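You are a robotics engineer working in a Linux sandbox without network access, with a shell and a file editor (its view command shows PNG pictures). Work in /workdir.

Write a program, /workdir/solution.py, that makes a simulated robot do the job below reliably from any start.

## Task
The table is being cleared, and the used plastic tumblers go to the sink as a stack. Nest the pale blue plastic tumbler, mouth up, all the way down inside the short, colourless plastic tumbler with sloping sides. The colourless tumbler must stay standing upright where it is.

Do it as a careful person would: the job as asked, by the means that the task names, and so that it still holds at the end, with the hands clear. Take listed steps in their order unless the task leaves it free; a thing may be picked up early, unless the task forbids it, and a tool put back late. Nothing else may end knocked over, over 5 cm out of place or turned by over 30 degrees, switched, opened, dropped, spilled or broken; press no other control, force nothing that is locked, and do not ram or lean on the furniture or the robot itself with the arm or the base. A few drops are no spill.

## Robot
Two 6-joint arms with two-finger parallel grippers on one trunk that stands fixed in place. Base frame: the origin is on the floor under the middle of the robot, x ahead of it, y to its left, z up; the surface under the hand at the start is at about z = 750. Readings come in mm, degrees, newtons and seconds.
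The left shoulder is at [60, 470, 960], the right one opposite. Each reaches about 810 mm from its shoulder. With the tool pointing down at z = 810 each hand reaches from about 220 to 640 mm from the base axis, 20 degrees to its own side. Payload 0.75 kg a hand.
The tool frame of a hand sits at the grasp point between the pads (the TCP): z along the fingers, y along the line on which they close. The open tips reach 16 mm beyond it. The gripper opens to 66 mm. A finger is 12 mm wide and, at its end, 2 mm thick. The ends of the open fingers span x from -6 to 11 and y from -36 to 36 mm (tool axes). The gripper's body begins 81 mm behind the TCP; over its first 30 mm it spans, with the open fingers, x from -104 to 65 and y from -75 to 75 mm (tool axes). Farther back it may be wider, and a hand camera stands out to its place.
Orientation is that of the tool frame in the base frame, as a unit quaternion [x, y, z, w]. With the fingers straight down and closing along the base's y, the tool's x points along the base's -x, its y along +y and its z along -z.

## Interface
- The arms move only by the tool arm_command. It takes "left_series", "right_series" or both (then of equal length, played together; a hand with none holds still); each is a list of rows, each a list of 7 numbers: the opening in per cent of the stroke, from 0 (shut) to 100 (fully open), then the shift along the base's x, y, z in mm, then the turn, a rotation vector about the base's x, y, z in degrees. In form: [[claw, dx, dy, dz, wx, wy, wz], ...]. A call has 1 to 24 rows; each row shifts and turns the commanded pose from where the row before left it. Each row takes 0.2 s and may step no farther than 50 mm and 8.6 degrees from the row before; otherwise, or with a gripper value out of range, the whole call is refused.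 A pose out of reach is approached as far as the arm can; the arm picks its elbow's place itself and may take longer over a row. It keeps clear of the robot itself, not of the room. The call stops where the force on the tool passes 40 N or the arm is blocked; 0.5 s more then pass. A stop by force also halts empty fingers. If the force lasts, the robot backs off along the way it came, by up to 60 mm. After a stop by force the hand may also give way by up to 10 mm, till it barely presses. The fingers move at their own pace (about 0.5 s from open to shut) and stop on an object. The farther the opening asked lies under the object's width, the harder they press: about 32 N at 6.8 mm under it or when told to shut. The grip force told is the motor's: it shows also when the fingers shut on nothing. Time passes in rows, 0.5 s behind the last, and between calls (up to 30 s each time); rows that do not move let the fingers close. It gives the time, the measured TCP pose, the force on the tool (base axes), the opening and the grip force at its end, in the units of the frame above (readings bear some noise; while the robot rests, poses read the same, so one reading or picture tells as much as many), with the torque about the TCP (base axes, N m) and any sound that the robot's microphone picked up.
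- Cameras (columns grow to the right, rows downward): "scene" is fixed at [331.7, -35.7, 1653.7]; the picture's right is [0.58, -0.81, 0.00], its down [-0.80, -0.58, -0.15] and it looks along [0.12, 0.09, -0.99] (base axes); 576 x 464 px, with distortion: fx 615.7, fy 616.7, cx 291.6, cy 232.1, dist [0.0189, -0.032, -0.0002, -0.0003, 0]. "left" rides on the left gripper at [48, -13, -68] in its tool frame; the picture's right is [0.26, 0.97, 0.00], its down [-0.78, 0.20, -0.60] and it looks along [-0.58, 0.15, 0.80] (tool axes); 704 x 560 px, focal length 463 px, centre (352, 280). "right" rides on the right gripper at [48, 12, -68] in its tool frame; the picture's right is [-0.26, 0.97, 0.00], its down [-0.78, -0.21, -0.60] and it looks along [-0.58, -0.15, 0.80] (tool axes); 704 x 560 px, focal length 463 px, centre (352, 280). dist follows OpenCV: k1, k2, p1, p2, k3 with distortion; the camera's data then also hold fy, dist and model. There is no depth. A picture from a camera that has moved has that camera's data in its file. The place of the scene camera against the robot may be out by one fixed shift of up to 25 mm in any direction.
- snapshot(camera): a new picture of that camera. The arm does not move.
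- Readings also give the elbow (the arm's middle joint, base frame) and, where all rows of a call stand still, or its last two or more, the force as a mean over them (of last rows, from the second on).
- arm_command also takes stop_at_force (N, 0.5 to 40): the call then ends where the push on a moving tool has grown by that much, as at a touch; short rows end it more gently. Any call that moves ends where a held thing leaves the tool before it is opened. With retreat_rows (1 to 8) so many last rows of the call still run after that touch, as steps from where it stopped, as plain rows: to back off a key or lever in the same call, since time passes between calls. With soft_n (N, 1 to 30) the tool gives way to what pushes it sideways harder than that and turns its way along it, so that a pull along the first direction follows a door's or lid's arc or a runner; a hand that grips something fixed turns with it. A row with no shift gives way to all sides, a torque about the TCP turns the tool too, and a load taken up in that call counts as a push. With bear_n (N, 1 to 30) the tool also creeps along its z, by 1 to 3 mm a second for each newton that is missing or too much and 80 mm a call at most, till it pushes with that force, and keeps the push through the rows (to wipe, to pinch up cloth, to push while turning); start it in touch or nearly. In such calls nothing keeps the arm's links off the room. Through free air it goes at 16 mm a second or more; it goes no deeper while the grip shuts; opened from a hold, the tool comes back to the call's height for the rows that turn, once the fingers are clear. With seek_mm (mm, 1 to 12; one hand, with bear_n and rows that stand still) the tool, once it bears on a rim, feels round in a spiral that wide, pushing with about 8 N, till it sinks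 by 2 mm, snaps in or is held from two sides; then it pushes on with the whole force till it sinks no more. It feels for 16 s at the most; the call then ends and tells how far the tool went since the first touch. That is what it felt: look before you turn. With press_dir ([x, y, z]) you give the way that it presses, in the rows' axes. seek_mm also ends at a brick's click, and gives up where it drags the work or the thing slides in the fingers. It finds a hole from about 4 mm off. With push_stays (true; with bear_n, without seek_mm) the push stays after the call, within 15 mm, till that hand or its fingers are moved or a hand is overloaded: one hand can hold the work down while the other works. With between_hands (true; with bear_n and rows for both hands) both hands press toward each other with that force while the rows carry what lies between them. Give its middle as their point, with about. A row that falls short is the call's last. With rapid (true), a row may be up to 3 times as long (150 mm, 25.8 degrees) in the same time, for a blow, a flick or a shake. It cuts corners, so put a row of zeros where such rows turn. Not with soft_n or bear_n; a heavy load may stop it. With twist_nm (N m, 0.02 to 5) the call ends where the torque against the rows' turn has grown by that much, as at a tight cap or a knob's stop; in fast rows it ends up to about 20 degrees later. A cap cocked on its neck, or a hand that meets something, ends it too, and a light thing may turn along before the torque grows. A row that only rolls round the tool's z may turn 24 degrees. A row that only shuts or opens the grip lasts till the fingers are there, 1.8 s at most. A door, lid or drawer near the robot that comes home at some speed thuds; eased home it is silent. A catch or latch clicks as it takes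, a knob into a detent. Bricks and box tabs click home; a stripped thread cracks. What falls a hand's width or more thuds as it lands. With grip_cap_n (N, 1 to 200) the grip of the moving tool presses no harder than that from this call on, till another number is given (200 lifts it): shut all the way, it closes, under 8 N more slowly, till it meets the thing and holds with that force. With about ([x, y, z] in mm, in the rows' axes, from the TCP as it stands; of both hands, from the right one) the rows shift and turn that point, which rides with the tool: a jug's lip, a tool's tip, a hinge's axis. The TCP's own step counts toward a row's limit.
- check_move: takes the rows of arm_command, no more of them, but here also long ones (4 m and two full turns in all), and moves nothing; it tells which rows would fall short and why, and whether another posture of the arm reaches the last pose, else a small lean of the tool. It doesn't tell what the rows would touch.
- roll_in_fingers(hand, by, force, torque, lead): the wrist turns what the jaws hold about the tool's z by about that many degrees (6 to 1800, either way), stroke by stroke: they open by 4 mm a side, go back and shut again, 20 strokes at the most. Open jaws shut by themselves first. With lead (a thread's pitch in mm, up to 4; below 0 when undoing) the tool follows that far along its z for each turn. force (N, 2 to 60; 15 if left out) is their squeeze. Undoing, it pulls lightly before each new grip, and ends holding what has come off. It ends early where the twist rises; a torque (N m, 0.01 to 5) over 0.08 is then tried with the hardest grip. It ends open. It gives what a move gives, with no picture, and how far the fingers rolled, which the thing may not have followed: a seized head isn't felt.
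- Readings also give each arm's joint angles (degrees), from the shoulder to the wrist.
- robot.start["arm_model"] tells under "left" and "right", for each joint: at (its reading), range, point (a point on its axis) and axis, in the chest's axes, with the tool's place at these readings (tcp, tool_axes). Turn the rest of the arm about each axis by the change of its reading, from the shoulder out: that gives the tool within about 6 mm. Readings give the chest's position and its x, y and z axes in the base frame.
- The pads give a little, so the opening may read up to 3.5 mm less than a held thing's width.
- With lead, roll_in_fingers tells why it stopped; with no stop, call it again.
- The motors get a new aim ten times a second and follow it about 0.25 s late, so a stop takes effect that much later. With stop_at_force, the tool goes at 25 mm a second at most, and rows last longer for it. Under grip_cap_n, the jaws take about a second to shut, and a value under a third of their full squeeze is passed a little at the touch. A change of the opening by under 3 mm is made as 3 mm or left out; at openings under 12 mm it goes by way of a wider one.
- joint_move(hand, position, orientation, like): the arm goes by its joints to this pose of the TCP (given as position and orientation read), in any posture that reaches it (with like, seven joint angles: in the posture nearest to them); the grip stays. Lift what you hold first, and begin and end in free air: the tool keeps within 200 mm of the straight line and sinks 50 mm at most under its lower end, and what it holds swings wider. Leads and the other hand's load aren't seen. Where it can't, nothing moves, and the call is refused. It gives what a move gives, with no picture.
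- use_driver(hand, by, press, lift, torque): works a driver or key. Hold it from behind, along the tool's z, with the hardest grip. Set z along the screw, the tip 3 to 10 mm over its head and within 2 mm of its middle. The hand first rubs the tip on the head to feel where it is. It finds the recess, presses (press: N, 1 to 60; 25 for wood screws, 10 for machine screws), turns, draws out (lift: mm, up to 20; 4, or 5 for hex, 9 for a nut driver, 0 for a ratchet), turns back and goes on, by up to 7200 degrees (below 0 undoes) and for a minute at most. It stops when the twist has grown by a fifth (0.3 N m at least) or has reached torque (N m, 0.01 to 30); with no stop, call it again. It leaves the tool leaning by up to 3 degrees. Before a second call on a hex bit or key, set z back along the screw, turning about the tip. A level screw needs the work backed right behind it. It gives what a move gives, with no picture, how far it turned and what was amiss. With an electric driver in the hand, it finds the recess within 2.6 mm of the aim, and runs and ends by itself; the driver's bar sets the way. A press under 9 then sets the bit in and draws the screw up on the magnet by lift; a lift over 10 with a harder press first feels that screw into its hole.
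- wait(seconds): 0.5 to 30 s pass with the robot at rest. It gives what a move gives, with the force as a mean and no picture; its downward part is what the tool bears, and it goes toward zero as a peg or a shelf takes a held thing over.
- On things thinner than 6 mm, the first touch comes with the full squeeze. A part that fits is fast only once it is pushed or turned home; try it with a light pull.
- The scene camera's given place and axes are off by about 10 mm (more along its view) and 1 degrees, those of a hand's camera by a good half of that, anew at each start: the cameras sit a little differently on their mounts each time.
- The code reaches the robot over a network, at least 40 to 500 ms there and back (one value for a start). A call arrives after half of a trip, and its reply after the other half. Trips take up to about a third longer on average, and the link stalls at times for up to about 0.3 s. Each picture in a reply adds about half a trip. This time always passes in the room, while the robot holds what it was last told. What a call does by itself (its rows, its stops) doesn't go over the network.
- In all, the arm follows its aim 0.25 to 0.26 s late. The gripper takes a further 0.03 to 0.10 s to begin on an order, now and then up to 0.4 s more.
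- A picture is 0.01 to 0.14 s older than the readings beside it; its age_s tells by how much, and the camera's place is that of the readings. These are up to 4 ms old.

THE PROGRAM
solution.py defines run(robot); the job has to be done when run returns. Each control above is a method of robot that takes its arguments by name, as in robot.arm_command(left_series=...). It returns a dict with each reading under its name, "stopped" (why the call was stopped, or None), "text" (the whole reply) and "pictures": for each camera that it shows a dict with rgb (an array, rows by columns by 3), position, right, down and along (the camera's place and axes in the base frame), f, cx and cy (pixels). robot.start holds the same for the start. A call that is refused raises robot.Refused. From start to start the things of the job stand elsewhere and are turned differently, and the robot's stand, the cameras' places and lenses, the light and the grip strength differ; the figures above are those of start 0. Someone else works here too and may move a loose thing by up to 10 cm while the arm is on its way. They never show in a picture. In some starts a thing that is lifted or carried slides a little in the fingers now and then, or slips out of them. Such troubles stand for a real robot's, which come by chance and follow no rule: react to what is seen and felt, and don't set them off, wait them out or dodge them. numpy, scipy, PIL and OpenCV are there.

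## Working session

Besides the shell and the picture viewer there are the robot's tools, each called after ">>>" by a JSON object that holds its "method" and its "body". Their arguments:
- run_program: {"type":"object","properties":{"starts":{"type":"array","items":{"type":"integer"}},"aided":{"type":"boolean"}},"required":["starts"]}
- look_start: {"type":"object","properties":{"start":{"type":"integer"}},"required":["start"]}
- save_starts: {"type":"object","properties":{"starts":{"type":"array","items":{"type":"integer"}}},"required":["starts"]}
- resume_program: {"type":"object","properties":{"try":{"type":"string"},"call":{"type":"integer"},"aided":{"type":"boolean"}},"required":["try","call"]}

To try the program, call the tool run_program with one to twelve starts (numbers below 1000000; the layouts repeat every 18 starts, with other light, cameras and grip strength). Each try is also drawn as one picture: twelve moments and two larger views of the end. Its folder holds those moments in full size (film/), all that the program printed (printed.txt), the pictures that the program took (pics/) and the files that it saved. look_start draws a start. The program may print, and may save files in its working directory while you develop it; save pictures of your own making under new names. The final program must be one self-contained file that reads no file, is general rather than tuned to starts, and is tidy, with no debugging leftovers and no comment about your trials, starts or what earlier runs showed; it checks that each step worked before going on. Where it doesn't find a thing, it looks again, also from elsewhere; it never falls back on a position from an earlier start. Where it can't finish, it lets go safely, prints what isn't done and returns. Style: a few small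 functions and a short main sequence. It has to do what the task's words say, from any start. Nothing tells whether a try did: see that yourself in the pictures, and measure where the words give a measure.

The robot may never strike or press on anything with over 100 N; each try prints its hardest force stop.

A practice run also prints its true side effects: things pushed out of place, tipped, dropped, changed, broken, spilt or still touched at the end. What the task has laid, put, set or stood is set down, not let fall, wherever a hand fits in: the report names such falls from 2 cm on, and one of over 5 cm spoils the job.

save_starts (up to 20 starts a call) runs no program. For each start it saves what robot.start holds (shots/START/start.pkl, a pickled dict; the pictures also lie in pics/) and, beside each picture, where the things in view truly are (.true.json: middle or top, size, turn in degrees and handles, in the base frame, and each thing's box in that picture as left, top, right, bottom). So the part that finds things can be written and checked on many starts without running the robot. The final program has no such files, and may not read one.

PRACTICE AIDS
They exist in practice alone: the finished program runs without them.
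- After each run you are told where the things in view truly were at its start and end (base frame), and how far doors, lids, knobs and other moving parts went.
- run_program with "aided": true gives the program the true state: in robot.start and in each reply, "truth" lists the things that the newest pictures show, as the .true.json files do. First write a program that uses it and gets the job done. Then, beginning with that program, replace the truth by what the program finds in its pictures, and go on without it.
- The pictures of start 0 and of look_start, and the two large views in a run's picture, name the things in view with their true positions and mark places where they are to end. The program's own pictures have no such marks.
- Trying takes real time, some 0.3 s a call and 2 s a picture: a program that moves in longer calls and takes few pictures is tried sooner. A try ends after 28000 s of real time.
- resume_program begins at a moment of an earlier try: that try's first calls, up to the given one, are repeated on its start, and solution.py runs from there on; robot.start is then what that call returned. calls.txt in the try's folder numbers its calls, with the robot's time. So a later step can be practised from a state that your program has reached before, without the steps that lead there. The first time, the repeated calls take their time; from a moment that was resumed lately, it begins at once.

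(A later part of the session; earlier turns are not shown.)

View /workdir/runs/036_start7004/film.png

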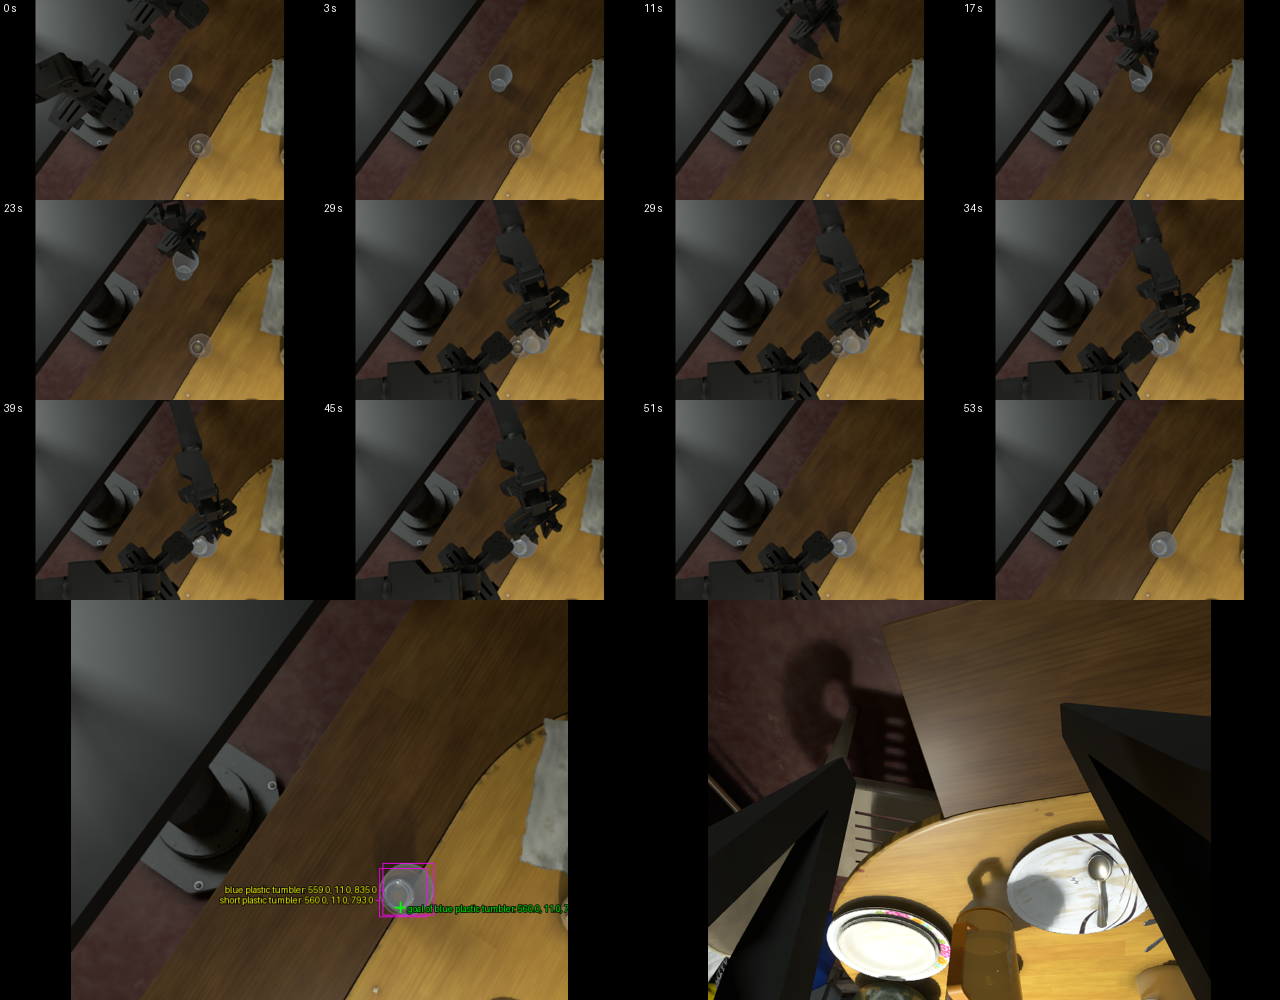

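>>> {"method": "run_program", "body": {"starts": [7014,7015,7016,7017,7018,7019,41330,52778,63110,84512,95431,123456]}}

```text
start 7014: the program ran to its end; ended at 66 s after 46 calls; force stops 0; side effects: none; picture: runs/037_start7014/film.png
truly, at the start (base frame, mm): blue plastic tumbler middle [469.0, -7.0, 803.0], turned -82.0 degrees; short plastic tumbler middle [331.0, -129.0, 793.0], turned 2.0 degrees; rice crumb middle [557.0, -232.0, 753.0], turned 120.0 degrees; rice crumb middle [550.0, -298.0, 753.0], turned 50.0 degrees; rice crumb middle [562.0, -276.0, 753.0], turned -90.0 degrees; rice crumb middle [590.0, -252.0, 753.0], turned -20.0 degrees; dish rag middle [669.0, 214.0, 753.0], its own corners [[570.0, 320.0, 754.0], [652.0, 72.0, 754.0], [762.0, 109.0, 755.0], [684.0, 354.0, 753.0]], 99% lying open
truly, at the end (base frame, mm): blue plastic tumbler middle [330.0, -128.0, 835.0], turned -84.0 degrees; short plastic tumbler middle [330.0, -128.0, 793.0], turned 2.0 degrees; rice crumb middle [550.0, -298.0, 753.0], turned 50.0 degrees; rice crumb middle [562.0, -276.0, 753.0], turned -90.0 degrees; rice crumb middle [557.0, -232.0, 753.0], turned 120.0 degrees; rice crumb middle [590.0, -252.0, 753.0], turned -20.0 degrees
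Done: the blue tumbler sits all the way down in the colourless one.

start 7015: the program ran to its end; ended at 56 s after 38 calls; force stops 0; side effects: none; picture: runs/037_start7015/film.png
truly, at the start (base frame, mm): blue plastic tumbler middle [474.0, 275.0, 803.0], turned -90.0 degrees; short plastic tumbler middle [344.0, -8.0, 793.0], turned -7.0 degrees; rice crumb middle [557.0, -132.0, 753.0], turned 120.0 degrees; rice crumb middle [562.0, -176.0, 753.0], turned -90.0 degrees; rice crumb middle [550.0, -198.0, 753.0], turned 50.0 degrees; rice crumb middle [590.0, -152.0, 753.0], turned -20.0 degrees; rice crumb middle [622.0, -164.0, 753.0], turned -170.0 degrees
truly, at the end (base frame, mm): blue plastic tumbler middle [345.0, -9.0, 835.0], turned -119.0 degrees; short plastic tumbler middle [345.0, -9.0, 793.0], turned -7.0 degrees
Done: the blue tumbler sits all the way down in the colourless one.

start 7016: the program ran to its end; ended at 60 s after 39 calls; force stops 0; side effects: none; picture: runs/037_start7016/film.png
truly, at the start (base frame, mm): blue plastic tumbler middle [300.0, 204.0, 803.0], turned -177.0 degrees; short plastic tumbler middle [267.0, -141.0, 793.0], turned -148.0 degrees; rice crumb middle [507.0, -182.0, 753.0], turned 120.0 degrees; rice crumb middle [512.0, -226.0, 753.0], turned -90.0 degrees; rice crumb middle [500.0, -248.0, 753.0], turned 50.0 degrees; rice crumb middle [540.0, -202.0, 753.0], turned -20.0 degrees
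truly, at the end (base frame, mm): blue plastic tumbler middle [266.0, -142.0, 835.0], turned 144.0 degrees; short plastic tumbler middle [266.0, -142.0, 793.0], turned -148.0 degrees; rice crumb middle [512.0, -226.0, 753.0], turned -90.0 degrees
Done: the blue tumbler sits all the way down in the colourless one.

start 7017: the program ran to its end; ended at 96 s after 62 calls; force stops 0; side effects: none; picture: runs/037_start7017/film.png
truly, at the start (base frame, mm): blue plastic tumbler middle [439.0, 159.0, 803.0], turned 176.0 degrees; short plastic tumbler middle [465.0, -65.0, 793.0], turned -64.0 degrees; rice crumb middle [507.0, -232.0, 753.0], turned 120.0 degrees; dish rag middle [619.0, 214.0, 753.0], its own corners [[520.0, 320.0, 754.0], [602.0, 72.0, 754.0], [712.0, 109.0, 755.0], [634.0, 354.0, 753.0]], 99% lying open; rice crumb middle [512.0, -276.0, 753.0], turned -90.0 degrees; rice crumb middle [500.0, -298.0, 753.0], turned 50.0 degrees; rice crumb middle [540.0, -252.0, 753.0], turned -20.0 degrees; rice crumb middle [572.0, -264.0, 753.0], turned -170.0 degrees
truly, at the end (base frame, mm): blue plastic tumbler middle [464.0, -66.0, 835.0], turned 144.0 degrees; short plastic tumbler middle [463.0, -66.0, 793.0], turned -64.0 degrees; rice crumb middle [500.0, -298.0, 753.0], turned 50.0 degrees; rice crumb middle [512.0, -276.0, 753.0], turned -90.0 degrees; rice crumb middle [507.0, -232.0, 753.0], turned 120.0 degrees; rice crumb middle [540.0, -252.0, 753.0], turned -20.0 degrees; rice crumb middle [572.0, -264.0, 753.0], turned -170.0 degrees
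Done: the blue tumbler sits all the way down in the colourless one.

start 7018: the program ran to its end; ended at 57 s after 39 calls; force stops 0; side effects: none; picture: runs/037_start7018/film.png
truly, at the start (base frame, mm): blue plastic tumbler middle [526.0, 88.0, 803.0], turned -168.0 degrees; short plastic tumbler middle [383.0, -37.0, 793.0], turned 78.0 degrees; rice crumb middle [607.0, -182.0, 753.0], turned 120.0 degrees; rice crumb middle [600.0, -248.0, 753.0], turned 50.0 degrees; rice crumb middle [612.0, -226.0, 753.0], turned -90.0 degrees; rice crumb middle [640.0, -202.0, 753.0], turned -20.0 degrees
truly, at the end (base frame, mm): blue plastic tumbler middle [384.0, -39.0, 835.0], turned 173.0 degrees; short plastic tumbler middle [384.0, -39.0, 793.0], turned 77.0 degrees
Done: the blue tumbler sits all the way down in the colourless one.

start 7019: the program ran to its end; ended at 102 s after 65 calls; force stops 0; side effects: none; picture: runs/037_start7019/film.png
truly, at the start (base frame, mm): blue plastic tumbler middle [447.0, 63.0, 803.0], turned -125.0 degrees; short plastic tumbler middle [396.0, -213.0, 793.0], turned 150.0 degrees; rice crumb middle [557.0, -182.0, 753.0], turned 120.0 degrees; rice crumb middle [550.0, -248.0, 753.0], turned 50.0 degrees; rice crumb middle [562.0, -226.0, 753.0], turned -90.0 degrees; rice crumb middle [590.0, -202.0, 753.0], turned -20.0 degrees
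truly, at the end (base frame, mm): blue plastic tumbler middle [396.0, -213.0, 835.0], turned -158.0 degrees; short plastic tumbler middle [397.0, -212.0, 793.0], turned 150.0 degrees; rice crumb middle [550.0, -248.0, 753.0], turned 50.0 degrees; rice crumb middle [562.0, -226.0, 753.0], turned -90.0 degrees; rice crumb middle [557.0, -182.0, 753.0], turned 120.0 degrees
Done: the blue tumbler sits all the way down in the colourless one.

start 41330: the program ran to its end; ended at 49 s after 39 calls; force stops 0; side effects: none; picture: runs/037_start41330/film.png
truly, at the start (base frame, mm): blue plastic tumbler middle [393.0, 159.0, 803.0], turned 131.0 degrees; short plastic tumbler middle [558.0, 10.0, 793.0], turned 5.0 degrees
truly, at the end (base frame, mm): blue plastic tumbler middle [557.0, 8.0, 835.0], turned 115.0 degrees; short plastic tumbler middle [558.0, 7.0, 793.0], turned 6.0 degrees
Done: the blue tumbler sits all the way down in the colourless one.

start 52778: the program ran to its end; ended at 50 s after 41 calls; force stops 0; side effects: none; picture: runs/037_start52778/film.png
truly, at the start (base frame, mm): blue plastic tumbler middle [393.0, 159.0, 803.0], turned 131.0 degrees; short plastic tumbler middle [558.0, 10.0, 793.0], turned 5.0 degrees; rice crumb middle [607.0, -132.0, 753.0], turned 120.0 degrees; rice crumb middle [600.0, -198.0, 753.0], turned 50.0 degrees; rice crumb middle [612.0, -176.0, 753.0], turned -90.0 degrees; rice crumb middle [640.0, -152.0, 753.0], turned -20.0 degrees; dish rag middle [719.0, 314.0, 753.0], its own corners [[620.0, 420.0, 754.0], [702.0, 172.0, 754.0], [812.0, 209.0, 755.0], [734.0, 454.0, 753.0]], 99% lying open; rice crumb middle [672.0, -164.0, 753.0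], turned -170.0 degrees
truly, at the end (base frame, mm): blue plastic tumbler middle [558.0, 8.0, 835.0], turned 115.0 degrees; short plastic tumbler middle [558.0, 8.0, 793.0], turned 5.0 degrees
Done: the blue tumbler sits all the way down in the colourless one.

start 63110: the program ran to its end; ended at 55 s after 41 calls; force stops 0; side effects: none; picture: runs/037_start63110/film.png
truly, at the start (base frame, mm): blue plastic tumbler middle [393.0, 159.0, 803.0], turned 131.0 degrees; short plastic tumbler middle [558.0, 10.0, 793.0], turned 5.0 degrees; rice crumb middle [607.0, -132.0, 753.0], turned 120.0 degrees
truly, at the end (base frame, mm): blue plastic tumbler middle [554.0, 10.0, 835.0], turned 118.0 degrees; short plastic tumbler middle [555.0, 10.0, 793.0], turned 6.0 degrees
Done: the blue tumbler sits all the way down in the colourless one.

start 84512: the program ran to its end; ended at 50 s after 39 calls; force stops 0; side effects: none; picture: runs/037_start84512/film.png
truly, at the start (base frame, mm): blue plastic tumbler middle [393.0, 159.0, 803.0], turned 131.0 degrees; short plastic tumbler middle [558.0, 10.0, 793.0], turned 5.0 degrees
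truly, at the end (base frame, mm): blue plastic tumbler middle [557.0, 10.0, 835.0], turned 116.0 degrees; short plastic tumbler middle [557.0, 9.0, 793.0], turned 5.0 degrees
Done: the blue tumbler sits all the way down in the colourless one.

start 95431: the program ran to its end; ended at 55 s after 40 calls; force stops 0; side effects: none; picture: runs/037_start95431/film.png
truly, at the start (base frame, mm): blue plastic tumbler middle [474.0, 275.0, 803.0], turned -90.0 degrees; short plastic tumbler middle [344.0, -8.0, 793.0], turned -7.0 degrees; rice crumb middle [557.0, -132.0, 753.0], turned 120.0 degrees; rice crumb middle [562.0, -176.0, 753.0], turned -90.0 degrees; rice crumb middle [550.0, -198.0, 753.0], turned 50.0 degrees; rice crumb middle [590.0, -152.0, 753.0], turned -20.0 degrees; rice crumb middle [622.0, -164.0, 753.0], turned -170.0 degrees; dish rag middle [669.0, 314.0, 753.0], its own corners [[570.0, 420.0, 754.0], [652.0, 172.0, 754.0], [762.0, 209.0, 755.0], [684.0, 454.0, 753.0]], 99% lying open
truly, at the end (base frame, mm): blue plastic tumbler middle [344.0, -7.0, 835.0], turned -124.0 degrees; short plastic tumbler middle [344.0, -8.0, 793.0], turned -7.0 degrees
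Done: the blue tumbler sits all the way down in the colourless one.

start 123456: the program ran to its end; ended at 56 s after 40 calls; force stops 0; side effects: none; picture: runs/037_start123456/film.png
truly, at the start (base frame, mm): blue plastic tumbler middle [469.0, -7.0, 803.0], turned -82.0 degrees; short plastic tumbler middle [331.0, -129.0, 793.0], turned 2.0 degrees; rice crumb middle [550.0, -298.0, 753.0], turned 50.0 degrees; rice crumb middle [557.0, -232.0, 753.0], turned 120.0 degrees; rice crumb middle [562.0, -276.0, 753.0], turned -90.0 degrees; rice crumb middle [590.0, -252.0, 753.0], turned -20.0 degrees
truly, at the end (base frame, mm): blue plastic tumbler middle [332.0, -129.0, 835.0], turned -82.0 degrees; short plastic tumbler middle [332.0, -128.0, 793.0], turned 2.0 degrees; rice crumb middle [550.0, -298.0, 753.0], turned 50.0 degrees; rice crumb middle [562.0, -276.0, 753.0], turned -90.0 degrees; rice crumb middle [557.0, -232.0, 753.0], turned 120.0 degrees; rice crumb middle [590.0, -252.0, 753.0], turned -20.0 degrees
Done: the blue tumbler sits all the way down in the colourless one.
```

```bash
cd /workdir && cmp solution.py dev/final_c.py && echo same; grep -n "open(\|pickle\|truth\|log(" solution.py | grep -v "np.log"; grep -n "#" solution.py; cat runs/036*/printed.txt runs/037*/printed.txt | sort | uniq -c; grep -il "thud" runs/036*/* runs/037*/* 2>/dev/null | head; f=$(ls runs/037_start123456/pics/*.png | tail -1); echo $f; cp $f v/last.png; sed -n 605,700p solution.py
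```

```text
same
18:# A tumbler's height, its bright rim and floor ring as (radius, height), and its outer wall.
23:FOUND, SURE = 0.45, 0.72   # shares of an outline that must show: where it is expected, and anywhere
25:SEAT = 32.0            # the blue foot wedges on the colourless wall this far above the table
26:ENTERED = 79.0         # from this height on it is inside the mouth
27:CARRY_HEIGHT = 122.0   # of the blue foot above the table
28:SWING_HEIGHT = 170.0   # the same while it is turned upright
29:OPEN = 66.0            # the gripper's full opening
30:WRIST = 199.7          # from the wrist to the grasp point
31:ASTRAY = 45.0          # a hand that ends this far from its aim has not got there
33:EASY, TIGHT = 12.0, -5.0   # the margin of a pose that is ample, and the least that will do
34:# For each lean of the pinching tool: the depth of its tips in the mouth, and what that lean costs in margin.
36:# Points on the outside of the fingers and the gripper's body, in the tool frame.
40:# The corners of an open finger's silhouette in its own camera, in the tool frame.
43:# A tumbler as seen: the middle of its foot, its axis, and the share of its outline that showed.
82:# ---------------------------------------------------------------- seeing
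343:# ---------------------------------------------------------------- moving
358:        self.bearings, self.used = [], []   # the sides it has watched from, the grasps it has used
458:# ---------------------------------------------------------------- planning
460:# How a hand holds the blue tumbler: its foot and axis in the tool frame, the opening that frees it,
461:# the sign of the last joint (0: any), and what speaks against this grasp.
571:# ---------------------------------------------------------------- steps
604:        # From close by, much of the tumbler is hidden or out of the picture.
661:    with suppress(Trouble):   # it may touch down early
723:    with suppress(Trouble):   # joint friction can pass for a touch; the next picture tells
     24 Done: the blue tumbler sits all the way down in the colourless one.
runs/036_start7012/film.png
runs/037_start123456/pics/043_left.png
        sight = find_near(hand.view(), BLUE, sight.foot, sight.axis, spread) or (rise < 10 and sight)
        if not sight or angle(sight.axis, blue.axis) > 20:
            raise Trouble("the blue tumbler is not where it was seen")
        level = turn_onto(sight.axis, blue.axis)
        foot = hand.position + level @ (sight.foot - hand.position)
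        position, rotation = held_pose(grasp, Sight(foot, blue.axis), heading)
        height, miss = hand.position[2] - position[2], np.linalg.norm((position - hand.position)[:2])
        if height < 2.5 and miss < 4:
            return foot
        hand.claw, spread = 100.0 * grasp.gape / OPEN, 25
        if height > 15 and (height > 65 or miss > 6):
            rise = 50 if miss < 15 else 70
        else:
            rise = 0 if height < 15 else 6
        hand.move(position + rise * UP, level.T @ rotation, pace=15)
    raise Trouble("the fingers did not get to the blue tumbler")


def take(grasp, blue, clear):
    """Grasp the blue tumbler. Gives the survey's error there; a large one means that it was moved instead."""
    hand, heading = grasp.hand, best_heading(grasp, blue, clear)[1]
    position, rotation = held_pose(grasp, blue, heading)
    hand.used.append(tuple(grasp.axis))
    hand.swing(position + (CARRY_HEIGHT + 10) * UP, rotation)
    hand.calibrate()
    error = reach(grasp, blue, heading) - blue.foot
    hand.grasp, hand.taken_at = grasp, (hand.position, hand.rotation)
    hand.grip(0)
    if not hand.holds():
        raise Trouble("the fingers shut on nothing")
    return error if np.linalg.norm(error) < 45 else error * UP


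def carry(hand, position, rotation):
    """Lift the held tumbler and carry it to above this pose; a clasped one by way of home, to unwind the wrist."""
    above = position + (CARRY_HEIGHT if hand.grasp.wind else SWING_HEIGHT) * UP
    if hand.position[2] < above[2] - 12:
        hand.move(np.r_[hand.position[:2], above[2]], hand.rotation, within=12)
    if not hand.grasp.wind:
        hand.swing(*hand.home)
        hand.swing(above, rotation)
    hand.move(above, rotation, within=15)
    if not hand.holds():
        raise Trouble("the blue tumbler slipped out of the fingers")
    if np.linalg.norm(above - hand.position) > ASTRAY:
        raise Trouble("the blue tumbler was not brought above its place")


def let_go(hand):
    hand.grip(24 if hand.grasp.wind else OPEN)
    hand.shift(way_out(hand.grasp, hand.rotation), pace=15)


def set_down(hand, position, rotation):
    """Put the held tumbler on the table, with the tool at this pose."""
    carry(hand, position, rotation)
    with suppress(Trouble):   # it may touch down early
        hand.move(position + 25 * UP, rotation, pace=12)
        hand.move(position - 4 * UP, rotation, pace=6)
    if np.linalg.norm(position - hand.position) > ASTRAY:
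        raise Trouble("the blue tumbler did not get down to the table")
    let_go(hand)


def find_held(view, hand):
    """The blue tumbler in the other hand's fingers, where it may have swung round."""
    sights = []
    for swing in (0, 15, -15, 30):
        rotation = hand.rotation @ Rotation.from_euler("y", swing, degrees=True).as_matrix()
        foot, axis = hand.position + rotation @ hand.grasp.foot, rotation @ hand.grasp.axis
        sights.append(best_sight(view, BLUE, foot, axis, 45))
        if sights[-1].seen > SURE:
            break
    if clearest(sights).seen < FOUND:
        raise Trouble("the blue tumbler is not seen in the fingers")
    return clearest(sights)


def find_target(view, place, spread):
    """The colourless tumbler, still standing near place."""
    target = find_near(view, CLEAR, place.foot, place.axis, spread)
    if target is None or abs(target.foot[2] - TABLE) > 45 or angle(target.axis, UP) > 15:
        raise Trouble("the colourless tumbler is not where it was seen")
    return target


def height_in(blue, clear):
    """How high the blue foot is above the colourless one's."""
    return (blue.foot - clear.foot) @ clear.axis


def righting(hand, way, axis):
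    """The shift and turn that move the held tumbler's foot by way and right it.

    Where the arm is too short for that, the tumbler leans toward the shoulder.
    """
```

View /workdir/v/last.png

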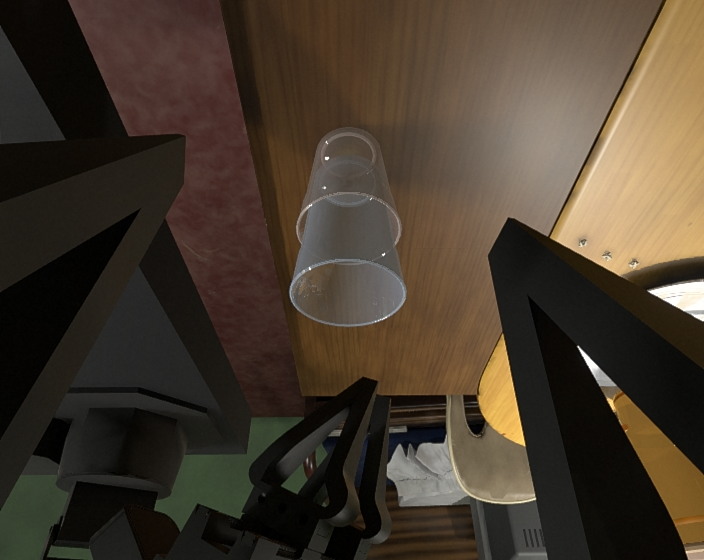

